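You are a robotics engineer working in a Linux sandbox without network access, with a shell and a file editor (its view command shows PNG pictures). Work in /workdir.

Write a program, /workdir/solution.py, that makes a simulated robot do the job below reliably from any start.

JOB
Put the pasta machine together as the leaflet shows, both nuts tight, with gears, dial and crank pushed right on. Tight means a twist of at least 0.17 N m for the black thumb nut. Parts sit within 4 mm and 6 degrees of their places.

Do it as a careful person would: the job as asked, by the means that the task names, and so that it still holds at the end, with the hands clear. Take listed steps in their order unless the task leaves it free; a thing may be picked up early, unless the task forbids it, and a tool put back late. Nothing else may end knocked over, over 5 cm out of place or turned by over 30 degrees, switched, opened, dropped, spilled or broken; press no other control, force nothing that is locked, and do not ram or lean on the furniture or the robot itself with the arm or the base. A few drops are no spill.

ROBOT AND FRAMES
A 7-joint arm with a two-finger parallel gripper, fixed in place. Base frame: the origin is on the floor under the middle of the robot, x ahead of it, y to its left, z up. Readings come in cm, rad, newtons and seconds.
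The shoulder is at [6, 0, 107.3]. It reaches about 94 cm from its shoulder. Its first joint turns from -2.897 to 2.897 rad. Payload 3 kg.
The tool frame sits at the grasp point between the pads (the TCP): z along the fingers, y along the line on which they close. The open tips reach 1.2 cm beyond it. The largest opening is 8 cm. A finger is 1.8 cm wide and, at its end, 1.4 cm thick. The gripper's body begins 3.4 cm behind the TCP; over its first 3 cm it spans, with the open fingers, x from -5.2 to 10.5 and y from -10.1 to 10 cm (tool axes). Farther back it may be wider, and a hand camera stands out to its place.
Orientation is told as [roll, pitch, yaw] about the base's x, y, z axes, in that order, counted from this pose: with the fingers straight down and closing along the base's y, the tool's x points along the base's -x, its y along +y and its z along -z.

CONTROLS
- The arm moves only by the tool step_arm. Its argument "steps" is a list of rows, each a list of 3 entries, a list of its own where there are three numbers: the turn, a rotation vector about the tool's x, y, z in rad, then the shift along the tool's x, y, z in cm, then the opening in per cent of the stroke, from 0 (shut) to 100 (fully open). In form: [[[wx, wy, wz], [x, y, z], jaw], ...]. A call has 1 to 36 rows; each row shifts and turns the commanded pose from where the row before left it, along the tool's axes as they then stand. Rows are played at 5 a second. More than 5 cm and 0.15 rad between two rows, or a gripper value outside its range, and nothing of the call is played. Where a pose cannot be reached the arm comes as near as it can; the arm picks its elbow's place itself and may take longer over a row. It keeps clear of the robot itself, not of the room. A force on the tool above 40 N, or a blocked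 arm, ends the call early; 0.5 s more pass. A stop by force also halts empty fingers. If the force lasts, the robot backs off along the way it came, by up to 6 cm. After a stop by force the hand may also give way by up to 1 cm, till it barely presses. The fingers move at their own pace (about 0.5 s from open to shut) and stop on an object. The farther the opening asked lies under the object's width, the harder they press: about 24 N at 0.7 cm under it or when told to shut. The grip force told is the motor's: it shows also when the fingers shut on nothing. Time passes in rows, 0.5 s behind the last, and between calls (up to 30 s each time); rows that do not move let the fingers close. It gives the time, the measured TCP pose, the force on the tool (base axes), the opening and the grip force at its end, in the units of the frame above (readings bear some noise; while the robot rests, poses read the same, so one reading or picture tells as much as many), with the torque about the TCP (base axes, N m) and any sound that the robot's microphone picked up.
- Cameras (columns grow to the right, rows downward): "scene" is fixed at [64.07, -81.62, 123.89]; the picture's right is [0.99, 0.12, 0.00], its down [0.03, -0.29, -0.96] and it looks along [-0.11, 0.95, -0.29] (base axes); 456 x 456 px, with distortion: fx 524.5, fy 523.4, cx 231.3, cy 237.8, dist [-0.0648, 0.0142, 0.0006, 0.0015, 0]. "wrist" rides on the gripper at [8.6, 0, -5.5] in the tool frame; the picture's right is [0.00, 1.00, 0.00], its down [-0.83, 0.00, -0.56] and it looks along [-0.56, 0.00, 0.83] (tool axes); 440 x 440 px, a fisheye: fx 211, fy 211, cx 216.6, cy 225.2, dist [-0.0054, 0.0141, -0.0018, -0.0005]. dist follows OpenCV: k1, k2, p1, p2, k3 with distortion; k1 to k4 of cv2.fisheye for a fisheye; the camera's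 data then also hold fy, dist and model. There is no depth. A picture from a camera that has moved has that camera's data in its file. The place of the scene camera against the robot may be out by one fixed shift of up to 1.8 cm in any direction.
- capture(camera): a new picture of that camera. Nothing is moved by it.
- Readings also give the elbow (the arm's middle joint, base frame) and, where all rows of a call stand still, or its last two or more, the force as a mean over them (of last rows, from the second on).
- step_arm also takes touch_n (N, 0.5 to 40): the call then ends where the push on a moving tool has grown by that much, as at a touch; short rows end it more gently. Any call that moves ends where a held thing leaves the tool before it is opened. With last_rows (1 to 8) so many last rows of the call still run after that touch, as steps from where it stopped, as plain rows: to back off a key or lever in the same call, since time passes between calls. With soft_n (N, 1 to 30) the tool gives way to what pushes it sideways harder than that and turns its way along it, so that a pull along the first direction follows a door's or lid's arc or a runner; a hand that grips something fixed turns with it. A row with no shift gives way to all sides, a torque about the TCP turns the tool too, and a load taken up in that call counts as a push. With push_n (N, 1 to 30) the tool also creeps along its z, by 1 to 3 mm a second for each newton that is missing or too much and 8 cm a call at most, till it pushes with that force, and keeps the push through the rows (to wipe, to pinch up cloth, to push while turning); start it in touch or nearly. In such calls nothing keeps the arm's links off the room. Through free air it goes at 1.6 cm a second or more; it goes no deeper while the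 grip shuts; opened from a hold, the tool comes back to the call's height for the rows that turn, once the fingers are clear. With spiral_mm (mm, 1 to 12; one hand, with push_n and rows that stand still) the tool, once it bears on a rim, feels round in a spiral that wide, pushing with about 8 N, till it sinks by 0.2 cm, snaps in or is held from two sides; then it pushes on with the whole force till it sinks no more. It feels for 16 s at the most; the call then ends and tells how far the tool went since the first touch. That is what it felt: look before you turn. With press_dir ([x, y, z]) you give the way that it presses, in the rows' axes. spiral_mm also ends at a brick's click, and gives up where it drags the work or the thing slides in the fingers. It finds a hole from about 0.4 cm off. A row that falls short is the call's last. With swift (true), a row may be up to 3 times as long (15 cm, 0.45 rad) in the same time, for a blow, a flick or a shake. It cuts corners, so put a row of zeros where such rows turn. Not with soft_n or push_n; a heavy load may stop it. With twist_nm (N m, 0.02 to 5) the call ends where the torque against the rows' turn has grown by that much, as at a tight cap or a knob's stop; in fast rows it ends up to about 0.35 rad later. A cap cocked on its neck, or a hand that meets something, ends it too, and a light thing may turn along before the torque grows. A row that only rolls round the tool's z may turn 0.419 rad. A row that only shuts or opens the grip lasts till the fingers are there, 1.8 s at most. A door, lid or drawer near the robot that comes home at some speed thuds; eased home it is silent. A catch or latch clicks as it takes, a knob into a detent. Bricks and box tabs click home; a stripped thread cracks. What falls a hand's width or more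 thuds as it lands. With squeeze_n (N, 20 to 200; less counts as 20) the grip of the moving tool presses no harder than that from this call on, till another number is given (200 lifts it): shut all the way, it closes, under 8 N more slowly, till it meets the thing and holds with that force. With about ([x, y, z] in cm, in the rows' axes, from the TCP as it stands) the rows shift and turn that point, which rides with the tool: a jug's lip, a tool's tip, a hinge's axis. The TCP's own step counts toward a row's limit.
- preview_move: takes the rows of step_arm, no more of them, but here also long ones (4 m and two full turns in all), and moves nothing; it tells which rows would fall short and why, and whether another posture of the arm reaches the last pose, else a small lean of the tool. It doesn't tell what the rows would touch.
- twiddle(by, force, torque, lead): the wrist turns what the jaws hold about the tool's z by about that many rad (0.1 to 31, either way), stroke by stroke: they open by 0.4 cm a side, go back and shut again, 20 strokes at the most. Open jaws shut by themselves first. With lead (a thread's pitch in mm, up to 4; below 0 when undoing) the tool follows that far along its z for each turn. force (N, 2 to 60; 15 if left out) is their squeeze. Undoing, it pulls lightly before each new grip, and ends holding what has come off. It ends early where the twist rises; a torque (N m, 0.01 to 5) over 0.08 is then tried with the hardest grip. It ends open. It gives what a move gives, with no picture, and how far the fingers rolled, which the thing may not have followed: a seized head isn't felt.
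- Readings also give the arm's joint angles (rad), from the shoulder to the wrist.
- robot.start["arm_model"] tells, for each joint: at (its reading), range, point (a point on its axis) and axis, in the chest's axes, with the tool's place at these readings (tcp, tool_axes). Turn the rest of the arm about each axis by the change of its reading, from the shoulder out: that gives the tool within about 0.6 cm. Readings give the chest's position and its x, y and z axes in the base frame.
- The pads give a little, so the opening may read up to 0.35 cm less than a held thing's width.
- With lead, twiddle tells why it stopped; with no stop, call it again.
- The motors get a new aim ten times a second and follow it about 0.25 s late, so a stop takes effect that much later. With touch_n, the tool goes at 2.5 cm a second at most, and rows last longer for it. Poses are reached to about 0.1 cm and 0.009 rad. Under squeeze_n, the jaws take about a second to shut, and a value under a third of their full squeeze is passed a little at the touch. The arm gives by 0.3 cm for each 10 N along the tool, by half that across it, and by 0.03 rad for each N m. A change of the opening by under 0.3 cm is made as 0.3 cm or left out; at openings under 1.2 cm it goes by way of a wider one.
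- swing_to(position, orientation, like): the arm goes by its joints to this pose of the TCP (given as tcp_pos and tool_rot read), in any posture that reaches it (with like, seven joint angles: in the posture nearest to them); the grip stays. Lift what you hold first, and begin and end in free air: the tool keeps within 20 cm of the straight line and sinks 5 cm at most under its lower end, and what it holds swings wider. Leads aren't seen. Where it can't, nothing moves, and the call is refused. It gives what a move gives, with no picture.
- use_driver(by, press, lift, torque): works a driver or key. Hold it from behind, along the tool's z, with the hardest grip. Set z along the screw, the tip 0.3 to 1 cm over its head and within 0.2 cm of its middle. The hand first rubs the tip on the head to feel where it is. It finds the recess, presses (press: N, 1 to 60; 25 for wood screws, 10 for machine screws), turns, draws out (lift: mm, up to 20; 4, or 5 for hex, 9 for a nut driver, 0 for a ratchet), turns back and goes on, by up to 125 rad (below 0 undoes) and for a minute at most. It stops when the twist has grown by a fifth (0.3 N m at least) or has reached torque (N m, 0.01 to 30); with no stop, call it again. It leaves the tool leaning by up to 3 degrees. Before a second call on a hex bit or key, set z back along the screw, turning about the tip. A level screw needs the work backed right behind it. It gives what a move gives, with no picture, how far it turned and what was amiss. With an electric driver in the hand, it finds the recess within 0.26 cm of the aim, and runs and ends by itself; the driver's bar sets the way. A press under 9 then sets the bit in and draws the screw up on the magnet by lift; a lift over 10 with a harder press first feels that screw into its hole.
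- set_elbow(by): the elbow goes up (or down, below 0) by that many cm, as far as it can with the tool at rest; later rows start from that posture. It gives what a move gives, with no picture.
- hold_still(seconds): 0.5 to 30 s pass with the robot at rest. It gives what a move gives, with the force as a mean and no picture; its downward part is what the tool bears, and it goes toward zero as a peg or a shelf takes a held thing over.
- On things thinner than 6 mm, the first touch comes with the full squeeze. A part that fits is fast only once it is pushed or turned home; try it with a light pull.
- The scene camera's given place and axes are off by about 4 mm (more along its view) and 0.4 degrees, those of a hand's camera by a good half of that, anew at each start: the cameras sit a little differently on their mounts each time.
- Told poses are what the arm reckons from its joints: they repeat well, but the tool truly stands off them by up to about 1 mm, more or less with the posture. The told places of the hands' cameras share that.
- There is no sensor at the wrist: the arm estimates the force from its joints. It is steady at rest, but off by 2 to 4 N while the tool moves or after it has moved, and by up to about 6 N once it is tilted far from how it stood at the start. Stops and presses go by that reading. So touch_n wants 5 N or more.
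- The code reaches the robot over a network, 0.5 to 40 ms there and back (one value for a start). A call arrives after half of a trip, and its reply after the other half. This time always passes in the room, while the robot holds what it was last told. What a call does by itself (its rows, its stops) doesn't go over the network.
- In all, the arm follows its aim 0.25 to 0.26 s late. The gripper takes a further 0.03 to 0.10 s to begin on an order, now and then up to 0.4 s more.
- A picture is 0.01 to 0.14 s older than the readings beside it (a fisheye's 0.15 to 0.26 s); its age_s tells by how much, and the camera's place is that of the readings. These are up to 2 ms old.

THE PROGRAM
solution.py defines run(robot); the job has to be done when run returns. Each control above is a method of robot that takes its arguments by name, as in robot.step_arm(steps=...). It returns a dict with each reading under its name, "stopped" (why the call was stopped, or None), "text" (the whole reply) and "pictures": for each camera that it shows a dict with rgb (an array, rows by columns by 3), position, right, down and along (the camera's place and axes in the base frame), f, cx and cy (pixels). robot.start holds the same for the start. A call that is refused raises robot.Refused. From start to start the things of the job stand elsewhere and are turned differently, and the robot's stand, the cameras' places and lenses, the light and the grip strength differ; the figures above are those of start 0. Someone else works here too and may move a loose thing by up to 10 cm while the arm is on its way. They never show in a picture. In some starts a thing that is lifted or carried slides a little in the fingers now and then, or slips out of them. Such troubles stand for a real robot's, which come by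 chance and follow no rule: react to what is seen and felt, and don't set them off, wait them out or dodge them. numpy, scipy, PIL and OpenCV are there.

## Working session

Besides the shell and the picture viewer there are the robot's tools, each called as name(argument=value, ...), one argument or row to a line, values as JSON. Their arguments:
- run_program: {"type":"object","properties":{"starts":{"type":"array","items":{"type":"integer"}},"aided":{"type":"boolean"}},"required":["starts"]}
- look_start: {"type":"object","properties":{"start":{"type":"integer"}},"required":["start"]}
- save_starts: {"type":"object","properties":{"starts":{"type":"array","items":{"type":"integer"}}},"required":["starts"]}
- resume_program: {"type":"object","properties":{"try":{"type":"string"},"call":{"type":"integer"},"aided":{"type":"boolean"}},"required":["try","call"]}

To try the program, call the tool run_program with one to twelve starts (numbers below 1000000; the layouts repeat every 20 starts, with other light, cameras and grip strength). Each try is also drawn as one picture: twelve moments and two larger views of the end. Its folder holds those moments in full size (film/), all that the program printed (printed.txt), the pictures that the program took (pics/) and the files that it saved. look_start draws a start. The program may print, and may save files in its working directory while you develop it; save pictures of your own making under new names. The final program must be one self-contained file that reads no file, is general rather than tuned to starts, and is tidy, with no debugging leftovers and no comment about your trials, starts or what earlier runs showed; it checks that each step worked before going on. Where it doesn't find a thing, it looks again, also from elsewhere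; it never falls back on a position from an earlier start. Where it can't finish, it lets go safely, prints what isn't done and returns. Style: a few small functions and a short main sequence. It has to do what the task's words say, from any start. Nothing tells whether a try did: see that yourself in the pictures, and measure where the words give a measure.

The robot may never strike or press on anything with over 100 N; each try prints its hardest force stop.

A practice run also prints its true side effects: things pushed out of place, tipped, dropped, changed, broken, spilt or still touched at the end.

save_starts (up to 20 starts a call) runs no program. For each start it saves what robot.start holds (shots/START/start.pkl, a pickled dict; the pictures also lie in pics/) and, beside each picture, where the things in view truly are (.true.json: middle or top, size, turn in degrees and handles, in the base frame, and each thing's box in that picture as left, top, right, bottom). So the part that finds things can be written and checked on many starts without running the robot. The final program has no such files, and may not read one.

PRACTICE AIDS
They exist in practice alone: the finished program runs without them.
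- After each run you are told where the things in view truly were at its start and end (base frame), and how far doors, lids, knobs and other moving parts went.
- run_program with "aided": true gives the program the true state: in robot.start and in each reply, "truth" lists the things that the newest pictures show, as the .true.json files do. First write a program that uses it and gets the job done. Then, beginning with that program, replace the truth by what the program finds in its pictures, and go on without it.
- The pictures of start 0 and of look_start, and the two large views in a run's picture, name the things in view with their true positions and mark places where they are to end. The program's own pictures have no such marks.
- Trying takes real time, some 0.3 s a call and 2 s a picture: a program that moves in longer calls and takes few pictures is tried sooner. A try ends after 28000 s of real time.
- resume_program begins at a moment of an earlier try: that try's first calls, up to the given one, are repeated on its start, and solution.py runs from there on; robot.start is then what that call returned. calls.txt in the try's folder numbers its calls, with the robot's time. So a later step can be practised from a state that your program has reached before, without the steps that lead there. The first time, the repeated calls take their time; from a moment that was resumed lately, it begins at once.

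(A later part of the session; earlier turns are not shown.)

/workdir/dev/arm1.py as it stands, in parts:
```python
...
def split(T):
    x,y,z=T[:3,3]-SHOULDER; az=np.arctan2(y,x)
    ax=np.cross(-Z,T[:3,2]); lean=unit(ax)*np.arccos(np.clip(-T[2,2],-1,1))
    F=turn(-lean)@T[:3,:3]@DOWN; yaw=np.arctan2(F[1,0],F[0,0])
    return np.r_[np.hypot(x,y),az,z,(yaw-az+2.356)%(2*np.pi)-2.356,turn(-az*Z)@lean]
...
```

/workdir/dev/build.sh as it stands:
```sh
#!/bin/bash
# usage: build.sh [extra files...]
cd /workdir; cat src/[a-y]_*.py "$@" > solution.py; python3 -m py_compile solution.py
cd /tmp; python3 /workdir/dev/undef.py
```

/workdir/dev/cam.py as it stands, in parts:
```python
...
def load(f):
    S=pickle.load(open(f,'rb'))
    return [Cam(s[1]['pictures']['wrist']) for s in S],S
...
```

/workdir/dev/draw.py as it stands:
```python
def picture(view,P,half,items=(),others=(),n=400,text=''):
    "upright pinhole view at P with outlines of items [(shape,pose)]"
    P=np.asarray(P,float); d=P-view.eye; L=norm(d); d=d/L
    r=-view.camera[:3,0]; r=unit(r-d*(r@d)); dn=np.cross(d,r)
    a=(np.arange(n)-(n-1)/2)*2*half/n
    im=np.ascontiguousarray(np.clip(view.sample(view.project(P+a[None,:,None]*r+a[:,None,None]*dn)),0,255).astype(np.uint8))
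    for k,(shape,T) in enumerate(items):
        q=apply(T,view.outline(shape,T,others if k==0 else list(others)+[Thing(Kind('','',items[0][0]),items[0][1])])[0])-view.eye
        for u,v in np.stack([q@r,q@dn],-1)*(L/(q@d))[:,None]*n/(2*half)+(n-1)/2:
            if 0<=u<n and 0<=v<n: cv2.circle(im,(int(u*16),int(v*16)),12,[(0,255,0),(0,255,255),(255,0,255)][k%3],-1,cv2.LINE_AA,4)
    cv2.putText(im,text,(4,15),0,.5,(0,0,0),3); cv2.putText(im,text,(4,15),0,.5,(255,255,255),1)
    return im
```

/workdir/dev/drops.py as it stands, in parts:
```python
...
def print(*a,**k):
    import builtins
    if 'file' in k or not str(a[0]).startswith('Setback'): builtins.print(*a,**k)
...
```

```bash
cd /workdir; cat src/c_see.py src/e_arm.py
```

```text
# ---------------------------------------------------------------- seeing

MOUNT = pose((8.567, 0, -5.46), np.array([[0, 1, 0], unit(np.array([-0.827, 0, -0.562])),
                                          unit(np.array([-0.562, 0, 0.827]))]).T)


def ramp(value, zero, one):
    return np.clip((value - zero) / (one - zero), 0, 1)


class View:
    """A picture of the wrist camera, with the poses of the tool and the camera."""

    def __init__(self, picture, width, mount):
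        self.rgb = picture["rgb"].astype(np.float32)
        self.focal = np.array([picture["f"], picture["fy"]])
        self.middle = np.array([picture["cx"], picture["cy"]])
        self.bend = np.r_[picture["dist"][::-1], 1]
        axes = Rotation.from_matrix(np.transpose([picture["right"], picture["down"], picture["along"]]))
        self.tool = pose(picture["position"], axes.as_matrix()) @ inv(MOUNT)
        self.camera = self.tool @ mount
        self.hand = Thing(Kind("hand", "", hand(round(max(0, width - 0.1), 1), False)), self.tool)

    @property
    def eye(self):
        return self.camera[:3, 3]

    def project(self, points):
        local = (points - self.eye) @ self.camera[:3, :3]
        angle = np.arctan2(norm(local[..., :2], axis=-1), local[..., 2])
        return unit(local[..., :2]) * (angle * np.polyval(self.bend, angle ** 2))[..., None] * self.focal + self.middle

    @cached_property
    def colours(self):
        """For each colour how surely each pixel has it, judged against the wood in the picture."""
        rgb = cv2.GaussianBlur(self.rgb, (0, 0), 0.6) + 3
        red, green, blue = rgb.transpose(2, 0, 1)
        wood = (red > 1.6 * blue) & (green > 0.55 * red) & (green > 1.2 * blue) & (red > 90)
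        lit = wood & (red > 0.65 * np.percentile(red[wood], 95)) if wood.any() else ~wood
        red, green, blue = np.log(rgb / np.median(rgb[lit], 0)).transpose(2, 0, 1)
        greenish, bluish = green - red, blue - green
        neutral = ramp(greenish, -0.3, -0.1) * ramp(greenish, 0.55, 0.4)
        grey, black = ramp(bluish, 0.1, 0.25) * neutral, ramp(bluish - red, 0.6, 0.9) * neutral
        return {"red": ramp(greenish, -0.1, -0.35) * ramp(bluish, -0.3, -0.1), "blue": ramp(greenish, 0.35, 0.55),
                "black": np.maximum(black, 0.6 * grey * ramp(red, 0, -0.2)), "grey": grey * ramp(red, -0.9, -0.6),
                "white": grey * ramp(red, -0.45, -0.2), "brass": ramp(bluish, -0.15, -0.4),
                "yellow": ramp(1.5 * greenish - bluish, 0.12, 0.3) * ramp(rgb[..., 0], 264, 245),
                "plain": np.maximum(black, grey), "light": rgb.mean(-1),
                "wood": ramp(abs(bluish - 0.05), 0.25, 0.15) * neutral * ramp(red, -0.8, -0.6)}

    def sample(self, pixels, colour=None):
        image = self.colours[colour] if colour else self.rgb
        return cv2.remap(image, pixels.astype(np.float32), None, cv2.INTER_CUBIC)

    def covers(self, pixels):
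        return (norm(pixels - self.middle, axis=-1) < 218) & (np.abs(pixels - 220).max(-1) < 214)

    def sees(self, points, others):
        """Which points are in the picture and not behind the hand or other things."""
        keep = self.covers(self.project(points))
        sights = points - self.eye
        for other in [self.hand, *others]:
            offset = other.place - self.eye
            miss = offset - sights * np.clip(sights @ offset / dot(sights, sights), 0, 1)[:, None]
            near, back = keep & (norm(miss, axis=1) < other.shape.radius), inv(other.pose)
            if near.any():
                keep[near] = ~other.shape.hides(apply(back, self.eye), apply(back, points[near]))
        return keep

    def outline(self, shape, place, others):
        points, tangents, rim = shape.outline(apply(inv(place), self.eye))
        keep = self.sees(apply(place, points), others)
        return points[keep], tangents[keep], rim[keep]

    def edges(self, points, tangents, reach):
        """Pixel offsets to the picture's nearest edges, their change with each point, and their weights."""
        pixels = self.project(points)
        along = unit(self.project(points + 0.05 * tangents) - pixels)
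        across = along[:, ::-1] * (1, -1)
        slopes = np.stack([dot(self.project(points + axis / 1000) - pixels, across) for axis in (X, Y, Z)], 1) * 1000
        steps = np.arange(-round(3 * reach) - 2, round(3 * reach) + 3) / 2
        profile = sum(self.sample((pixels + k * along)[:, None] + steps[:, None] * across[:, None]) for k in (-1, 0, 1))
        change = norm(profile[:, 2:] - profile[:, :-2], axis=2) / 3
        before, peak, after, steps = change[:, :-2], change[:, 1:-1], change[:, 2:], steps[2:-2]
        merit = ((peak >= before) & (peak > after)) * np.sqrt(peak) * np.exp(-(steps / reach) ** 2)
        best = np.arange(len(merit)), merit.argmax(1)
        before, peak, after = before[best], peak[best], after[best]
        offsets = steps[best[1]] + np.clip((before - after) / np.minimum(before - 2 * peak + after, -1e-6), -1, 1) / 4
        strength = (merit[best] > 0) * peak ** 2 / (peak ** 2 + 144)
        return offsets, slopes, strength / (1 + (2.5 * offsets / reach) ** 2) ** 2


def outlines(views, shape, place, others):
    pairs = [(view, view.outline(shape, place, others)) for view in views]
    return [(view, outline) for view, outline in pairs if len(outline[0]) > 8]


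def edge_terms(view, outline, place, reach, *bases):
    """Edge offsets and weights of a placed outline, with their change under a small motion in each basis."""
    points = apply(place, outline[0])
    offsets, slopes, weights = view.edges(points, outline[1] @ place[:3, :3].T, reach)
    columns = [part @ basis[:3, :3] for basis in bases for part in (slopes, np.cross(points - basis[:3, 3], slopes))]
    return np.hstack(columns), offsets, weights


def solve(terms, stiffness, drift):
    """One weighted least-squares step, held back toward zero drift."""
    change, offsets, weights = (np.concatenate(each) for each in zip(*terms))
    weighted = change.T * weights / 3
    return np.linalg.solve(weighted @ change + np.diag(stiffness), weighted @ offsets - stiffness * drift)


def fit(shape, start, views, others, spread, reach=0.5, basis=None):
    """Lays a shape's edges on the pictures. Returns its pose and the share of its silhouette that is seen.

    The spread is how far the start may be off: three shifts and three turns, in the basis.
    """
    basis = pose(start[:3, 3]) if basis is None else basis
    place, drift, seen = start, np.zeros(6), []
    for step, share in enumerate(np.linspace(1, 0, 8)):
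        seen = seen if step % 4 else outlines(views, shape, place, others)
        if not seen:
            return start, 0.0
        pixels = [reach * view.focal[0] / norm(view.eye - start[:3, 3]) for view, _ in seen]
        terms = [edge_terms(view, outline, place, 1.5 * max(1, far / 1.5) ** share, basis)
                 for (view, outline), far in zip(seen, pixels)]
        drift += solve(terms, np.array(spread, float) ** -2, drift)
        place = basis @ turn(drift[3:], drift[:3]) @ inv(basis) @ start
    rims = np.concatenate([outline[2] for _, outline in seen])
    change, _, weights = (np.concatenate(each)[rims] for each in zip(*terms))
    facing = unit(change[:, :3] @ basis[:2, :3].T)
    return place, np.trace(np.linalg.solve(facing.T @ facing + 2 * np.eye(2), facing.T * (weights > 0.12) @ facing)) / 2


def refit(thing, views, others, spread, slides, basis=None):
    """Follows a thing that may have moved: fits it from where it was and from slides off that, while they help."""
    basis = thing.pose if basis is None else basis
    thing.pose, thing.score = fit(thing.shape, thing.pose, views, others, spread, 0.3, basis)
    for _ in range(5):
        results = []
        for slide in [sign * move for move in np.diag(slides) if move.any() for sign in (1, -1)]:
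            start = basis @ turn(slide[3:], slide[:3]) @ inv(basis) @ thing.pose
            place, score = fit(thing.shape, start, views, others, np.maximum(spread, abs(slide) / 2), 0.4, basis)
            results.append((score - (0.12 if slide[3:].any() else 0.07), score, place))
        merit, score, place = max(results, key=lambda result: result[0])
        if merit < thing.score:
            break
        thing.pose, thing.score = place, score


def calibrate(place, views):
    """Finds the frame's pose and the camera's true mount together. Returns how well each view agrees, and the two."""
    mount = MOUNT
    for reach in np.geomspace(18, 1.5, 30):
        for view in views:
            view.camera = view.tool @ mount
        terms = [edge_terms(view, outline, place, reach, place, view.camera)
                 for view, outline in outlines(views, FRAME.shape, place, [])]
        error, slant = inv(MOUNT) @ mount, tipping(Z, place[:3, 2]) @ place[:3, :3]
        drift = np.r_[0, 0, place[2, 3] - TABLE, slant, -error[:3, 3], -rotvec(error)]
        step = solve(terms, np.array([2, 2, 0.1, 0.003, 0.003, 0.2, 0.3, 0.3, 0.45] + [0.007] * 3) ** -2, drift)
        place, mount = place @ turn(step[3:6], step[:3]), mount @ turn(-step[9:], -step[6:9])
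    return [fit(FRAME.shape, place, [view], [], [1e-3] * 6, 0.1)[1] for view in views], place, mount


# ---------------------------------------------------------------- moving

SHOULDER = np.array([6, 0, 107.3])
DOWN = pose(rotation=np.diag([-1.0, 1, -1]))
LOW = TABLE + 6             # above this the hand clears the loose parts
OVERHEAD = TABLE + 15.2     # and above this all things but the leaflet
TOUCH = 8


def polar(tool):
    """A tool pose as range, bearing, height, wrist roll and lean; straight lines in these suit the arm."""
    x, y, z = tool[:3, 3] - SHOULDER
    bearing, lean = np.arctan2(y, x), tipping(-Z, tool[:3, 2])
    heading = rotvec(turn(-lean) @ tool @ DOWN)[2]
    roll = (heading - bearing + 0.75 * np.pi) % (2 * np.pi) - 0.75 * np.pi
    return np.r_[np.hypot(x, y), bearing, z, roll, apply(turn(-Z * bearing), lean)]


def cartesian(values):
    span, bearing, z, roll = values[:4]
    return turn(Z * bearing, SHOULDER) @ turn(values[4:], (span, 0, z)) @ turn(Z * roll) @ DOWN


def divided(poses, stride):
    """The path through the poses in steps that one row may take."""
    path = [poses[0]]
    for start, end in zip(poses, poses[1:]):
        move = inv(start) @ end
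        shift, spin = move[:3, 3], rotvec(move)
        count = int(max(norm(shift) / stride, norm(spin) / 0.14)) + 1
        path += [start @ turn(spin * share, shift * share) for share in np.arange(1, count + 1) / count]
    return path


def safe_height(tool, points, hulls):
    """The lowest height of the tool at which its points are clear of the hulls; overhead if these are not known."""
    for bottom in np.linspace(LOW, OVERHEAD, 7):
        lift = max(0, bottom - apply(tool, points)[:, 2].min())
        if hulls and all(hull.depth(apply(tool, points) + lift * Z).max() < -2 for hull in hulls):
            break
    return tool[2, 3] + lift


class Arm:
    """Moves the tool and the fingers, and keeps the newest readings."""

    def __init__(self, robot):
        self.robot, self.mount, self.bias = robot, MOUNT, np.zeros(3)
        self.least = 0      # a narrower opening than this means that the held part is gone
        self.read(robot.start)
        self.opening = self.width

    def read(self, reply, aim=None):
        """Takes in a reply. The aim is the commanded pose, which the tool misses by a little."""
        attitude = Rotation.from_euler("xyz", reply["tool_rot"]).as_matrix()
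        self.tool = self.aim = pose(reply["tcp_pos"] + self.bias, attitude) @ DOWN
        self.reply, self.width = reply, reply["width"]
        if aim is not None and not reply["stopped"] and norm((miss := inv(aim) @ self.tool)[:3, 3]) < 0.35:
            self.aim = aim @ turn(rotvec(miss) / 4, miss[:3, 3] / 4)
        if self.least > max(0, self.width):
            self.least = 0
            raise Setback("the part has slipped out of the fingers")
        return reply["stopped"]

    def look(self):
        view = View(self.robot.capture(camera="wrist")["pictures"]["wrist"], self.width, self.mount)
        offset = view.tool[:3, 3] - self.tool[:3, 3]
        self.bias, self.tool, self.aim = self.bias + offset, view.tool, pose(offset) @ self.aim
        return view

    def follow(self, poses, stride=4.0, **options):
        """Moves through the poses and comes to rest. Returns why it was stopped, if it was."""
        path = divided([self.aim, *poses, poses[-1], poses[-1]], stride)
        for first in range(0, len(path) - 1, 36):
            stretch = path[first:first + 37]
            moves = [inv(start) @ end for start, end in zip(stretch, stretch[1:])]
            rows = [[rotvec(move).tolist(), move[:3, 3].tolist(), min(100, self.opening / 0.08)] for move in moves]
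            if stopped := self.read(self.robot.step_arm(steps=rows, **options), stretch[-1]):
                return stopped

    def screw(self, angle, torque):
        """Turns a nut between the fingers. Returns whether it came to bear the torque."""
        stopped = self.read(self.robot.twiddle(by=angle, force=30, torque=torque, lead=1))
        self.opening = self.width
        return "twist" in (stopped or "")

    def grope(self, direction):
        """Presses on lightly and feels round in a spiral till what it holds slips in."""
        self.follow([self.aim], push_n=8, spiral_mm=4, press_dir=(direction @ self.tool[:3, :3]).tolist())
        self.aim = self.tool

    def feel(self, goal, force=TOUCH, stride=1.0):
        """Moves straight on till it arrives or touches. Returns how far short it is."""
        self.follow([goal], stride, touch_n=force)
        return norm(goal[:3, 3] - self.tool[:3, 3])

    def ease(self, goal, via=()):
        """Moves slowly on till it arrives or touches, and slower still at the end."""
        way = unit(goal[:3, 3] - self.aim[:3, 3])
        self.follow([*via, *(pose(-share * way) @ goal for share in np.arange(0.9, -0.01, -0.15))], 0.3, touch_n=TOUCH)

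    def reach(self, goal):
        if self.feel(goal) > 0.4 and (self.reply["stopped"] or self.feel(goal) > 0.4):
            raise Setback("something is in the way")

    def shift(self, vector):
        return self.feel(pose(vector) @ self.aim, 25)

    def jaws(self, opening):
        self.opening = float(opening)
        self.follow([self.aim] * 3)

    def straighten(self, points):
        """Points down from high up and untwists the upper arm, whose twist would bring the first joint to its stop."""
        span, bearing, _, roll = polar(self.tool)[:4]
        upright = cartesian(np.r_[np.clip(span, 42, 70), bearing, 0, roll, 0, 0, 0])
        upright[2, 3] = OVERHEAD + 5 - (points @ upright[2, :3]).min()
        self.cross(upright, points)
        angles = Rotation.from_matrix((upright @ DOWN)[:3, :3]).as_euler("xyz")
        if self.tool[2, 3] > OVERHEAD + 3:
            with suppress(self.robot.Refused):
                self.read(self.robot.swing_to(position=upright[:3, 3].tolist(), orientation=angles.tolist(),
                                              like=[bearing, 0, 0, 2, 0, 1, -roll]))

    def cross(self, goal, points, hulls=()):
        """Goes up and across till it is over the goal. Returns whether it got there."""
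        start, end = polar(self.tool), polar(goal)
        size = abs(end - start) @ (1 / 4, 20, 1 / 4, 7.5, 7.5, 7.5, 7.5)
        arc = [cartesian(start + (end - start) * share) for share in np.linspace(0, 1, int(size / 1.3) + 2)]
        heights = maximum_filter1d([safe_height(tool, points, hulls) for tool in arc], 3)
        arc = [pose(Z * (height - tool[2, 3])) @ tool for height, tool in zip(heights, arc)]
        if stopped := self.follow(arc, 2.2 if hulls else 4):
            raise Setback(stopped)
        return norm(arc[-1][:3, 3] - self.tool[:3, 3]) < 1 and norm(rotvec(inv(arc[-1]) @ self.tool)) < 0.1

    def travel(self, goal, load=np.zeros((0, 3)), hulls=()):
        """Goes up, across and gently down to the goal. With a load it keeps slow, and as low as the hulls allow."""
        points = np.vstack([hand(round(max(self.width, self.opening), 1)).skin, load])
        if abs(self.reply["joint angles"][2]) > 0.7 or not self.cross(goal, points, hulls):
            self.straighten(points)
            if not self.cross(goal, points):
                raise Setback("the arm can't get there")
        if norm(goal[:3, 3] - self.tool[:3, 3]) > 1:
            self.reach(goal)
```

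```bash
cd /workdir; cat > dev/w1.py <<'E'
import cv2,glob,sys,numpy as np,json
def last(run,idx):
    fs=sorted(glob.glob(f'runs/{run}/pics/*_wrist.png'),key=lambda f:int(f.split('/')[-1].split('_')[0]))
    return [fs[i] for i in idx]
ims=[]
for s in (603,608,609,613,615,618,614,616):
    # last 10 looks: hopper, gear, gear, dial, crank (2 each)
    f=last(f'039_start{s}',[-7])[0]; im=cv2.imread(f)[40:300,90:350]; im=cv2.resize(im,(390,390),interpolation=cv2.INTER_CUBIC); cv2.putText(im,f'{s} '+f.split('/')[-1][:3],(5,20),0,.6,(0,255,255),2); ims.append(im)
cv2.imwrite('v/a.png',np.vstack([np.hstack(ims[:4]),np.hstack(ims[4:])]))
E
python3 dev/w1.py; cat dev/hooks.py dev/x2.py dev/resume.sh; ls runs/039_start605/pics | tail -5; cat runs/039_start605/pics/$(ls runs/039_start605/pics | grep json | tail -1)
```

```text
import pickle,time,traceback
np.set_printoptions(suppress=True,precision=2,linewidth=200)
LOG=open('log.txt','w'); NCALL=[0]; VIEWS=[]; PICS=[]
def log(*a): print(*a,file=LOG,flush=True)
class Spy:
    def __init__(s,r): s.r=r; s.start=r.start; s.Refused=r.Refused; s.truth=r.start.get('truth')
    def __getattr__(s,n):
        def call(**k):
            d=getattr(s.r,n)(**k); NCALL[0]+=1
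            if d.get('truth'): s.truth=d['truth']
            if n=='capture': VIEWS.append((NCALL[0],{a:b for a,b in d['pictures']['wrist'].items()},s.width,d.get('truth')))
            elif n=='step_arm':
                s.width=d['width']; snd=[x for x in d['text'].split('\n') if 'sound' in x.lower() or 'heard' in x.lower()]
                log('   %d t%.0f'%(NCALL[0],d['clock']),len(k['steps']),k.get('touch_n','spiral' if 'spiral_mm' in k else ''),np.array(d['tcp_pos']),'F',np.array(d['contact_force']),'w',d['width'],d['grasp_force'],(d['stopped'] or '')[:70],*snd,'q',np.array(d['joint angles']),*[x[:260] for x in d['text'].split('\n') if 'short' in x])
            elif n=='hold_still': s.width=d['width']
            else: s.width=d.get('width',s.width); log('   %d t%.0f'%(NCALL[0],d['clock']),n,np.array(d['tcp_pos']),np.array(k.get('position',0)),d['stopped'],'q',np.array(d['joint angles']))
            return d
        return call
    width=8
def wrap(cls,name,after):
    f=getattr(cls,name)
    def g(self,*a,**k):
        r=f(self,*a,**k); after(self,r,*a,**k); return r
    setattr(cls,name,g)
def ang(M): return np.degrees(rotvec(M)).round(1)
def snap(view,P,half,items,others,text): PICS.append(picture(view,P,half,items,others,320,'%d %s'%(NCALL[0],text)))
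LAST=[None]
wrap(Arm,'look',lambda s,r:LAST.__setitem__(0,r))
def _track(s,r,views):
    part=s.held
    L=inv(s.frame.pose)@part.pose
    log(' track',part.kind.name,L[:3,3],tilt(part,L),'hold',s.hold[:3,3],'frame',s.frame.place,'sc %.2f %.2f'%(part.score,s.frame.score))
    snap(LAST[0],part.place,part.shape.radius*.8+2.5,[(part.shape,part.pose),(FRAME.shape,s.frame.pose)],s.mounted,'track')
wrap(Fitter,'track',_track)
def _loc(s,r,part):
    log(' locate',part.kind.name,part.place,'sc %.2f'%part.score,'tilt',np.degrees(np.arccos(part.pose[2,2].clip(-1,1))).round())
    snap(r[-1],part.place,part.shape.radius+1.5,[(part.shape,part.pose)],[],'locate')
wrap(Bench,'locate',_loc)
def _plan(s,r,part,step,o=None):
    if o: return
    if r is None: return log(' plan NONE',part.kind.name)
    a,L=r.start@r.grip.tool,inv(s.frame.pose)@r.end@r.grip.tool
    log(' plan',part.kind.name,'w',r.grip.width,'tcp in part',r.grip.tool[:3,3],'picktilt %.0f room %.2f'%(np.degrees(np.arccos(min(1,-a[2,2]))),r.room),'lean',np.degrees(np.arcsin(-L[:2,2])).round(),'cam',L[:2,0].round(),'end',(inv(s.frame.pose)@r.end)[:3,3])
wrap(Fitter,'plan_seat',_plan)
wrap(Bench,'survey',lambda s,r:log(' survey',[(t.kind.name[:5],round(float(t.score),2)) for t in s.loose],len(s.leaflet)))
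wrap(Bench,'find_frame',lambda s,r:log(' frame',s.frame.place,ang(s.frame.pose),'D',(inv(MOUNT)@s.arm.mount)[:3,3]))
def dump(bench):
    for i in range(0,len(PICS),20):
        ims=PICS[i:i+20]; ims+=[ims[0]*0]*(-len(ims)%5)
        cv2.imwrite('sheet%d.jpg'%(i//20),np.vstack([np.hstack(ims[j:j+5]) for j in range(0,len(ims),5)])[...,::-1])
    pickle.dump(dict(views=VIEWS,mount=bench.arm.mount,frame=bench.frame and bench.frame.pose),open('views.pkl','wb'))
ALLK={k.name:k for k in [FRAME,*LAID_OUT,*STREWN]}
def checkpoint(b,tag):
    b.arm.read(b.arm.robot.hold_still(seconds=0.5))
    enc=lambda t:(t.kind.name,t.pose,None if t.kind.name in ALLK else t.shape.pieces)
    STATES[tag]=dict(call=NCALL[0],frame=b.frame.pose,mounted=[enc(t) for t in b.mounted],loose=[enc(t) for t in b.loose],fixed=[enc(t) for t in b.stands+b.leaflet],mount=b.arm.mount,bias=b.arm.bias,opening=b.arm.opening,level=b.level,homes=[enc(t) for t in b.homes],spots=b.spots,surveys=b.tours)
    pickle.dump(STATES,open('states.pkl','wb')); log('CHECKPOINT',tag,NCALL[0])
STATES={}
def restore(b,S):
    dec=lambda e:Thing(ALLK[e[0]] if e[2] is None else Kind(e[0],'',Solid(*e[2],spacing=.5)),e[1])
    b.frame=Thing(FRAME,S['frame']); b.mounted,b.loose,fx=([dec(e) for e in S[k]] for k in ('mounted','loose','fixed')); b.stands=[t for t in fx if t.kind.name.endswith('stand')]; b.leaflet=[t for t in fx if not t.kind.name.endswith('stand')]
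    b.arm.mount,b.arm.bias,b.arm.opening=S['mount'],S['bias'],S['opening']; b.arm.read(b.arm.robot.start); NCALL[0]=S['call']; b.level=S.get('level',74.5); b.homes=[dec(e) for e in S.get('homes',[])]; b.spots=S.get('spots',[]); b.tours=S.get('surveys',1)
def truth(b,name):
    T=b.arm.robot.truth or []; f=[t for t in T if t['name']=='pasta machine frame']
    if not f: return ''
    F=turn(Z*f[0]['yaw']*DEGREE,f[0]['centre'])@pose((0,0,-6.1))
    if F[:3,0]@b.frame.pose[:3,0]<0: F=F@turn(Z*np.pi)
    return 'TRUE frame %s %s | '%(f[0]['centre'][:2],f[0]['yaw'])+'; '.join('%s y%.0f t%s'%(apply(inv(F),t['centre']).round(2),t['yaw']-f[0]['yaw'],t['tilt']) for t in T if (name if name=='pasta roller' else name.split()[-1]) in t['name'] and norm(apply(inv(F),t['centre']))<19)

def tilt(part,L): return min((ang(L@t) for t in part.kind.twins),key=norm)
def _insp(s,r,part,step):
    log(' INSPECT',part.kind.name,'off',s.offset(part,step),tilt(part,inv(s.frame.pose)@part.pose),'sc %.2f %.2f'%(part.score,s.frame.score),s.frame.place,truth(s,part.kind.name))
    snap(LAST[0],part.place,part.shape.radius*.8+2.5,[(part.shape,part.pose)],s.others(part),'inspect')
wrap(Bench,'inspect',_insp)
wrap(Fitter,'lacking',lambda s,r,*a:log(' lacking %.2f'%r))
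MISS=[]
def _read(s,r,reply,aim=None):
    if aim is not None and not r: MISS.append(np.r_[s.tool[:3,3]-aim[:3,3],ang(s.tool@inv(aim))])
wrap(Arm,'read',_read)

_init=Setback.__init__
def _sb(self,*a):
    _init(self,*a); log(' SETBACK',*a)
    if LAST[0] is not None: PICS.append(cv2.putText(cv2.resize(LAST[0].rgb.astype(np.uint8),(320,320)),'%d SETBACK'%NCALL[0],(4,15),0,.5,(255,255,0),1))
Setback.__init__=_sb
wrap(Fitter,'put_down',lambda s,r,end:log(' put_down',end[:3,3],'up',end[2,:3]))
ATTEMPTS=6

wrap(Bench,'seek',lambda s,r,kind:log(' seek',[(t.place,round(float(t.score),2)) for t in s.loose if t.kind is kind]))
def _det(s,r,part,step):
    if r is None: return log(' detour NONE')
    lean=lambda T:np.degrees(np.arccos(min(1,-T[2,2])))
    log(' detour w',r.grip.width,'tilt %.0f->%.0f lean %.0f->%.0f'%(np.degrees(part.tilt),np.degrees(Thing(part.kind,r.end).tilt),lean(r.start@r.grip.tool),lean(r.end@r.grip.tool)),r.end[:3,3])
wrap(Fitter,'plan_detour',_det)
wrap(Fitter,'nudge',lambda s,r,part:log(' nudge',r,part.place))
wrap(Arm,'screw',lambda s,r,a,t:log(' TWIST %s%s'%(t,'+' if r else '-'),s.width,[x for x in s.reply['text'].split('\n') if x.split(':')[0] in ('fingers rolled','stopped')]))
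def run(robot):
    b=Fitter(Spy(robot)); first=0
    try:
        if 'RESUME' in globals(): first=RESUME[0]; restore(b,RESUME[1])
        else: assert b.attempt(b.find_frame) and b.attempt(b.survey)
        for i,step in list(enumerate(STEPS+STEPS[-5:]))[first:]:
            checkpoint(b,i); log('STEP',i,step.kind.name,'real %.0f cpu %.0f'%(time.time()-T0,time.process_time()))
            assert b.attempt(partial(b.install if i<17 else b.review,step))
        b.withdraw(); log('DONE'); print('DONE')
    except Exception: log(traceback.format_exc()[-600:]); print(traceback.format_exc()[-100:])
    dump(b)
T0=time.time()
#!/bin/bash
# usage: resume.sh rundir tag extra... : builds with a restored state
cd /workdir; python3 - "$1" "$2" <<'P' > dev/_state.py
import pickle,sys,base64
S=pickle.load(open(sys.argv[1]+'/states.pkl','rb'))[int(sys.argv[2])]
print("import base64\nRESUME=(%s,pickle.loads(base64.b64decode(%r)))"%(sys.argv[2],base64.b64encode(pickle.dumps(S))))
print('call',S['call'],file=sys.stderr)
P
shift 2; dev/build.sh dev/draw.py dev/hooks.py dev/_state.py "$@"
844_wrist.png
846_wrist.json
846_wrist.png
848_wrist.json
848_wrist.png
{"position": [44.69, 33.36, 106.57], "right": [-0.6543, 0.7562, -0.0014], "down": [0.6256, 0.5424, 0.5609], "along": [0.4248, 0.366, -0.8279], "f": 211.0, "cx": 216.6, "cy": 225.2, "fy": 211.0, "dist": [-0.0054, 0.0141, -0.0018, -0.0005], "model": "fisheye", "age_s": 0.209}
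```

View /workdir/v/a.png

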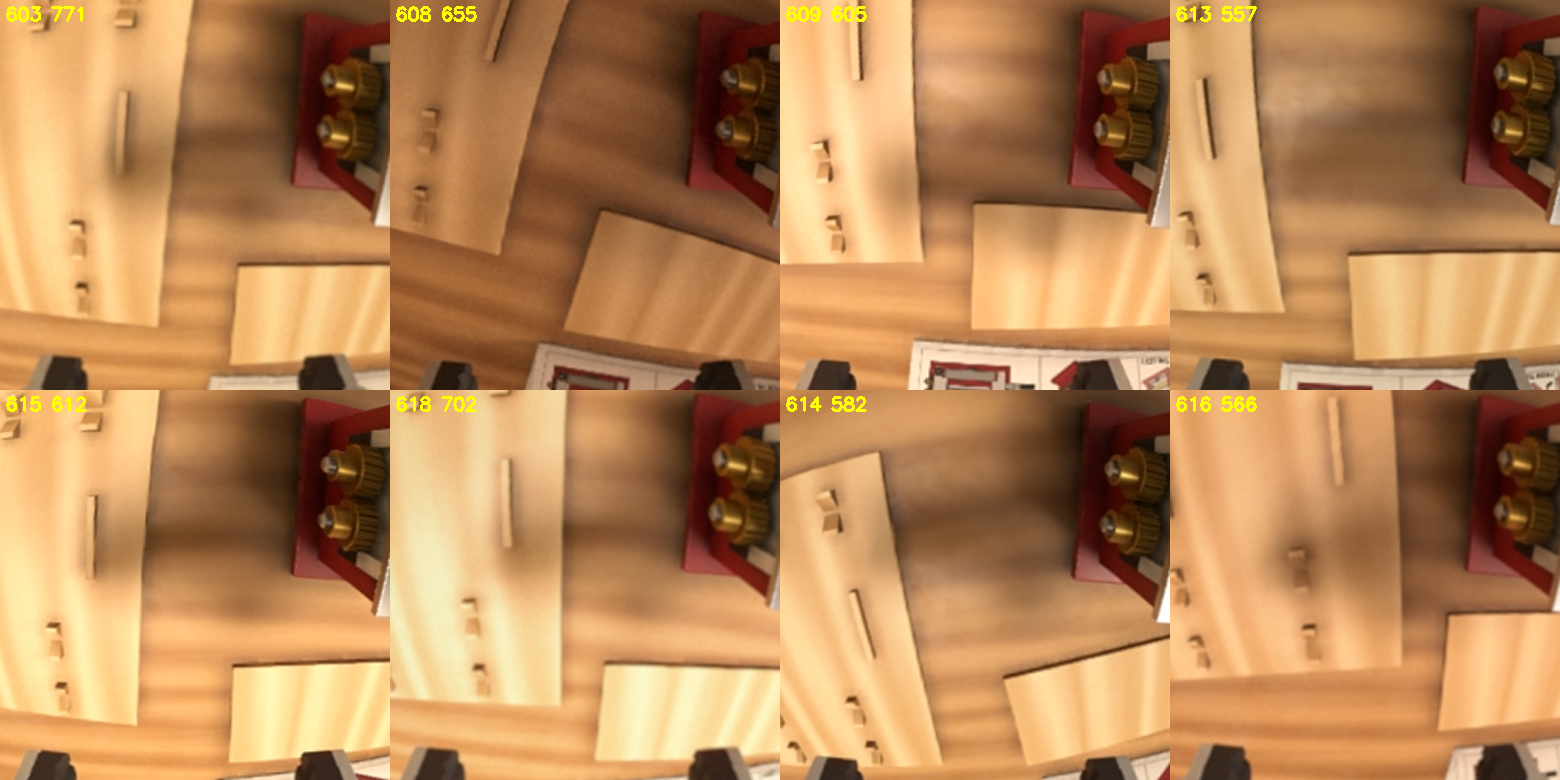

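```bash
cd /workdir; python3 - <<'E'
import glob,json,numpy as np
calls=[l.split() for l in open('runs/039_start605/calls.txt')]
caps=[(int(c[0]),c[1]) for c in calls if c[-1]=='capture']
fs=sorted(glob.glob('runs/039_start605/pics/*_wrist.json'),key=lambda f:int(f.split('/')[-1].split('_')[0]))
print(len(caps),len(fs),fs[0])
for (n,t),f in list(zip(caps,fs[len(fs)-len(caps):]))[-100:]:
    p=json.load(open(f)); print(n,t,f.split('/')[-1][:3],np.round(p['position'],1),end=' | ')
print()
print([c for c in calls if c[-1] not in ('capture','step_arm')])
E
head -5 runs/039_start605/calls.txt
```

```text
220 221 runs/039_start605/pics/000_wrist.json
397 993.9 439 [37.8 28.8 97.1] | 399 996.3 441 [52.1 27.2 97. ] | 401 1003.4 443 [54.  -6.5 97. ] | 403 1006.0 445 [63.9  7.6 97.1] | 406 1017.5 449 [58.6 -0.3 86.3] | 412 1031.5 455 [40.8 21.6 96.5] | 414 1033.6 457 [40.8 21.6 94.1] | 420 1042.6 463 [41.4 22.  97.1] | 422 1044.9 465 [55.8 20.4 97. ] | 435 1232.5 480 [41.3 21.9 97.1] | 437 1234.9 482 [55.6 20.3 97. ] | 439 1239.0 484 [65.9 -5.3 97.1] | 441 1241.4 486 [71.   8.5 97.1] | 444 1253.9 489 [75.6 10.  86.3] | 451 1271.8 497 [40.9 39.3 96.3] | 453 1273.8 499 [41.  39.3 94. ] | 459 1283.0 505 [34.3 35.9 97. ] | 461 1285.0 507 [41.3 48.4 97.1] | 474 1482.7 522 [34.3 36.  97.1] | 476 1484.7 524 [41.4 48.5 97. ] | 478 1488.9 526 [66.  26.4 97. ] | 480 1490.9 528 [59.5 37.6 97. ] | 483 1504.1 531 [79.8 35.8 90.2] | 490 1517.8 538 [51.5 28.5 98.7] | 492 1520.0 540 [51.6 28.1 96.4] | 498 1543.6 547 [51.  29.  98.7] | 500 1545.9 549 [50.8 29.6 96.3] | 506 1568.9 555 [50.8 29.6 98.6] | 508 1571.0 557 [50.9 29.6 96.4] | 516 1600.9 565 [80.3 35.  89.4] | 524 1620.2 573 [37.2 30.5 97. ] | 526 1622.6 575 [51.4 28.4 97. ] | 528 1626.1 578 [65.9 26.3 97. ] | 530 1628.1 580 [59.7 37.5 97.1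] | 533 1641.6 583 [79.6 36.  90.4] | 540 1655.9 590 [51.4 28.5 99. ] | 542 1658.1 592 [51.5 28.2 96.6] | 548 1674.2 598 [51.2 28.9 98.9] | 550 1676.4 600 [51.  29.6 97. ] | 556 1699.7 606 [50.7 29.9 99.2] | 558 1701.9 608 [50.2 31.  97.5] | 566 1727.8 617 [79.5 35.9 90.5] | 571 1740.0 622 [37.  30.3 97. ] | 573 1742.4 624 [51.3 28.6 97.1] | 575 1745.2 626 [65.9 26.2 97. ] | 577 1747.2 628 [59.6 37.5 97. ] | 579 1752.7 630 [65.4 26.1 97. ] | 581 1754.7 632 [59.4 37.9 97. ] | 584 1767.3 635 [79.3 32.8 88.3] | 591 1780.8 642 [51.6 28.2 96.8] | 593 1783.0 644 [51.6 28.2 94.3] | 599 1799.9 650 [51.6 28.1 96.6] | 601 1802.1 652 [51.5 28.5 94.7] | 607 1822.7 659 [51.5 28.5 97. ] | 609 1825.0 661 [51.2 29.  95.2] | 617 1854.3 669 [78.8 33.3 88. ] | 625 1873.1 677 [37.  30.5 97.1] | 627 1875.5 679 [51.3 28.7 97.1] | 629 1878.4 681 [65.4 26.1 97. ] | 631 1880.3 683 [59.4 37.9 97. ] | 634 1893.0 686 [79.3 32.9 88.3] | 641 1906.5 693 [51.6 28.2 96.7] | 643 1908.6 695 [51.6 28.2 94.4] | 649 1927.7 702 [51.6 28.3 96.6] | 651 1929.9 704 [51.5 28.6 94.6] | 657 1953.0 710 [51.5 28.6 96.9] | 659 1955.2 712 [51.3 29.  94.6] | 667 1984.8 720 [79.1 32.8 87.4] | 675 2003.2 728 [36.6 31.2 97.1] | 677 2005.6 730 [50.9 29.4 97.1] | 679 2008.4 732 [65.4 26.1 96.9] | 681 2010.4 734 [59.3 37.9 97. ] | 684 2022.8 737 [79.3 32.9 88.5] | 691 2036.3 745 [51.2 29.  97. ] | 693 2038.5 747 [51.2 29.2 94.6] | 699 2059.1 753 [51.2 29.2 96.8] | 701 2061.2 755 [51.2 29.2 94.5] | 707 2084.2 761 [51.  29.  96.7] | 709 2086.3 763 [51.  29.1 94.4] | 717 2115.1 771 [79.2 32.8 87.3] | 725 2133.5 780 [36.7 31.1 97.1] | 727 2135.8 782 [51.  29.4 97.1] | 729 2139.0 784 [65.4 26.  97. ] | 731 2140.9 786 [59.4 37.8 97. ] | 734 2154.5 789 [77.2 34.9 90.1] | 741 2168.0 796 [50.6 30.2 98.7] | 743 2170.2 798 [50.7 30.  96.3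] | 749 2193.2 804 [50.6 30.2 98.7] | 751 2195.4 806 [50.8 29.9 96.3] | 757 2218.7 812 [50.5 30.4 98.7] | 759 2220.9 814 [50.6 30.  96.4] | 767 2250.5 823 [77.9 34.1 89.4] | 775 2270.1 831 [37.  30.5 97.1] | 777 2272.4 833 [51.2 28.6 97.1] | 779 2275.7 835 [ 35.6  25.5 106.6] | 781 2277.4 837 [ 44.6  33.4 106.5] | 786 2296.7 842 [36.9 30.7 97.1] | 788 2299.0 844 [51.1 28.7 97. ] | 790 2302.3 846 [ 35.6  25.6 106.6] | 792 2304.1 848 [ 44.7  33.4 106.6] | 
[['139', '407.2', 's', 'swing_to'], ['307', '784.6', 's', 'swing_to'], ['425', '1101.1', 's', 'twiddle'], ['427', '1152.0', 's', 'twiddle'], ['429', '1203.3', 's', 'twiddle'], ['431', '1216.6', 's', 'twiddle'], ['432', '1228.6', 's', 'twiddle'], ['464', '1332.6', 's', 'twiddle'], ['466', '1383.8', 's', 'twiddle'], ['468', '1433.4', 's', 'twiddle'], ['470', '1466.3', 's', 'twiddle'], ['471', '1478.5', 's', 'twiddle']]
1 0.1 s capture
2 13.8 s step_arm
3 13.9 s capture
4 15.6 s step_arm
5 15.7 s capture
```

View /workdir/runs/039_start613/film.png

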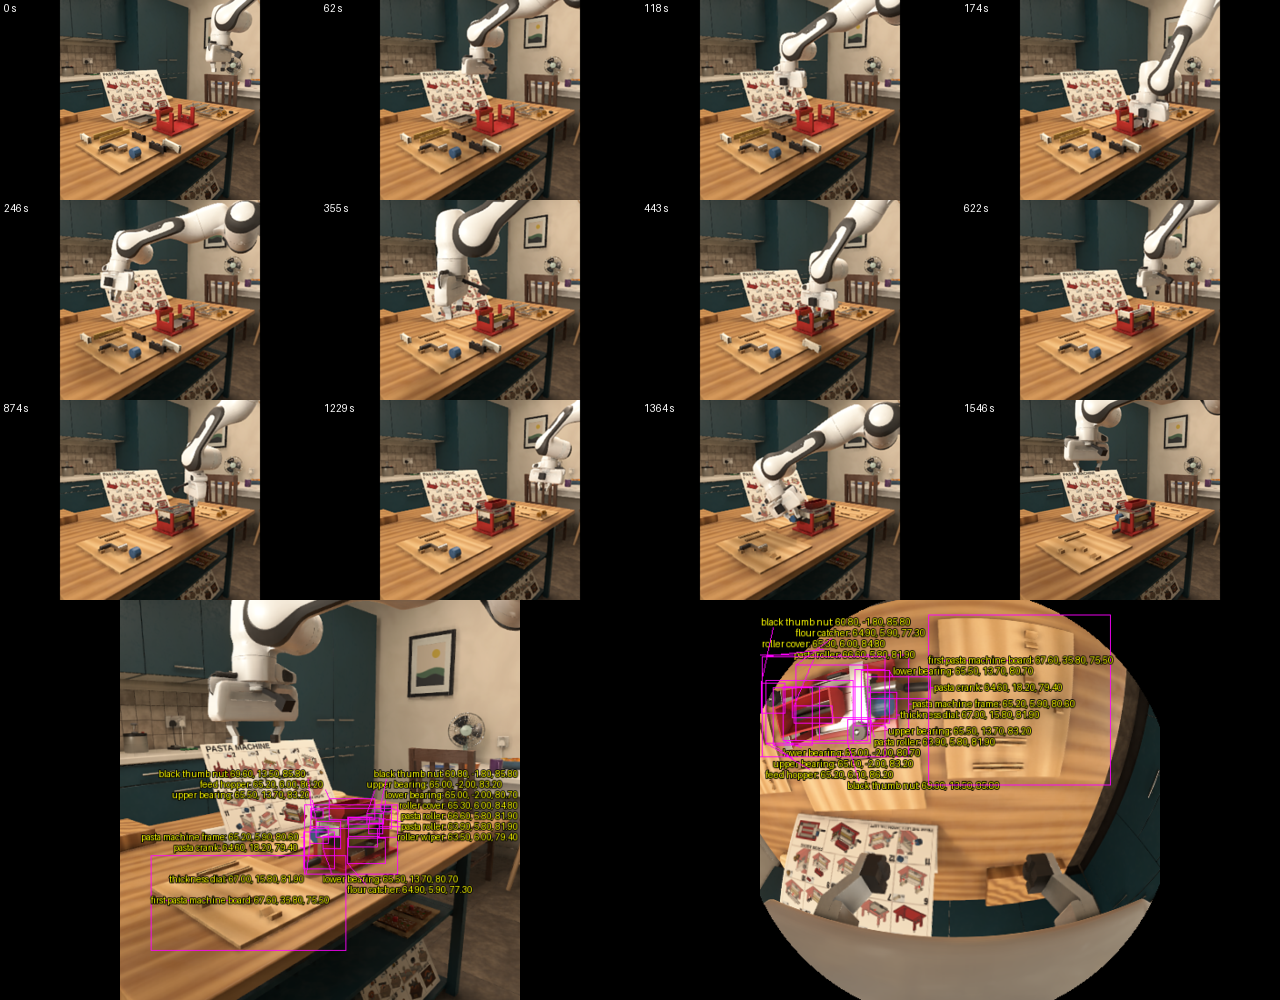

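```bash
cd /workdir; python3 - <<'E'
import cv2,numpy as np
ims=[]
for n in (522,524,538,540,547,549,555,557,573,575,831,833):
    im=cv2.imread(f'runs/039_start605/pics/{n:03d}_wrist.png'); cv2.putText(im,str(n),(5,20),0,.6,(0,255,255),2); ims.append(im)
cv2.imwrite('v/a.png',np.vstack([np.hstack(ims[j:j+4]) for j in (0,4,8)]))
E
python3 - <<'E'
import glob,json,numpy as np,cv2
fs=sorted(glob.glob('/workdir/runs/039_start613/pics/*_wrist.png'),key=lambda f:int(f.split('/')[-1].split('_')[0]))
ims=[]
for f in fs[19:31]:
    im=cv2.imread(f); cv2.putText(im,f.split('/')[-1][:3],(5,20),0,.6,(0,255,255),2); ims.append(im)
cv2.imwrite('/workdir/v/b.png',np.vstack([np.hstack(ims[j:j+4]) for j in (0,4,8)]))
E
```

```text
(no output)
```

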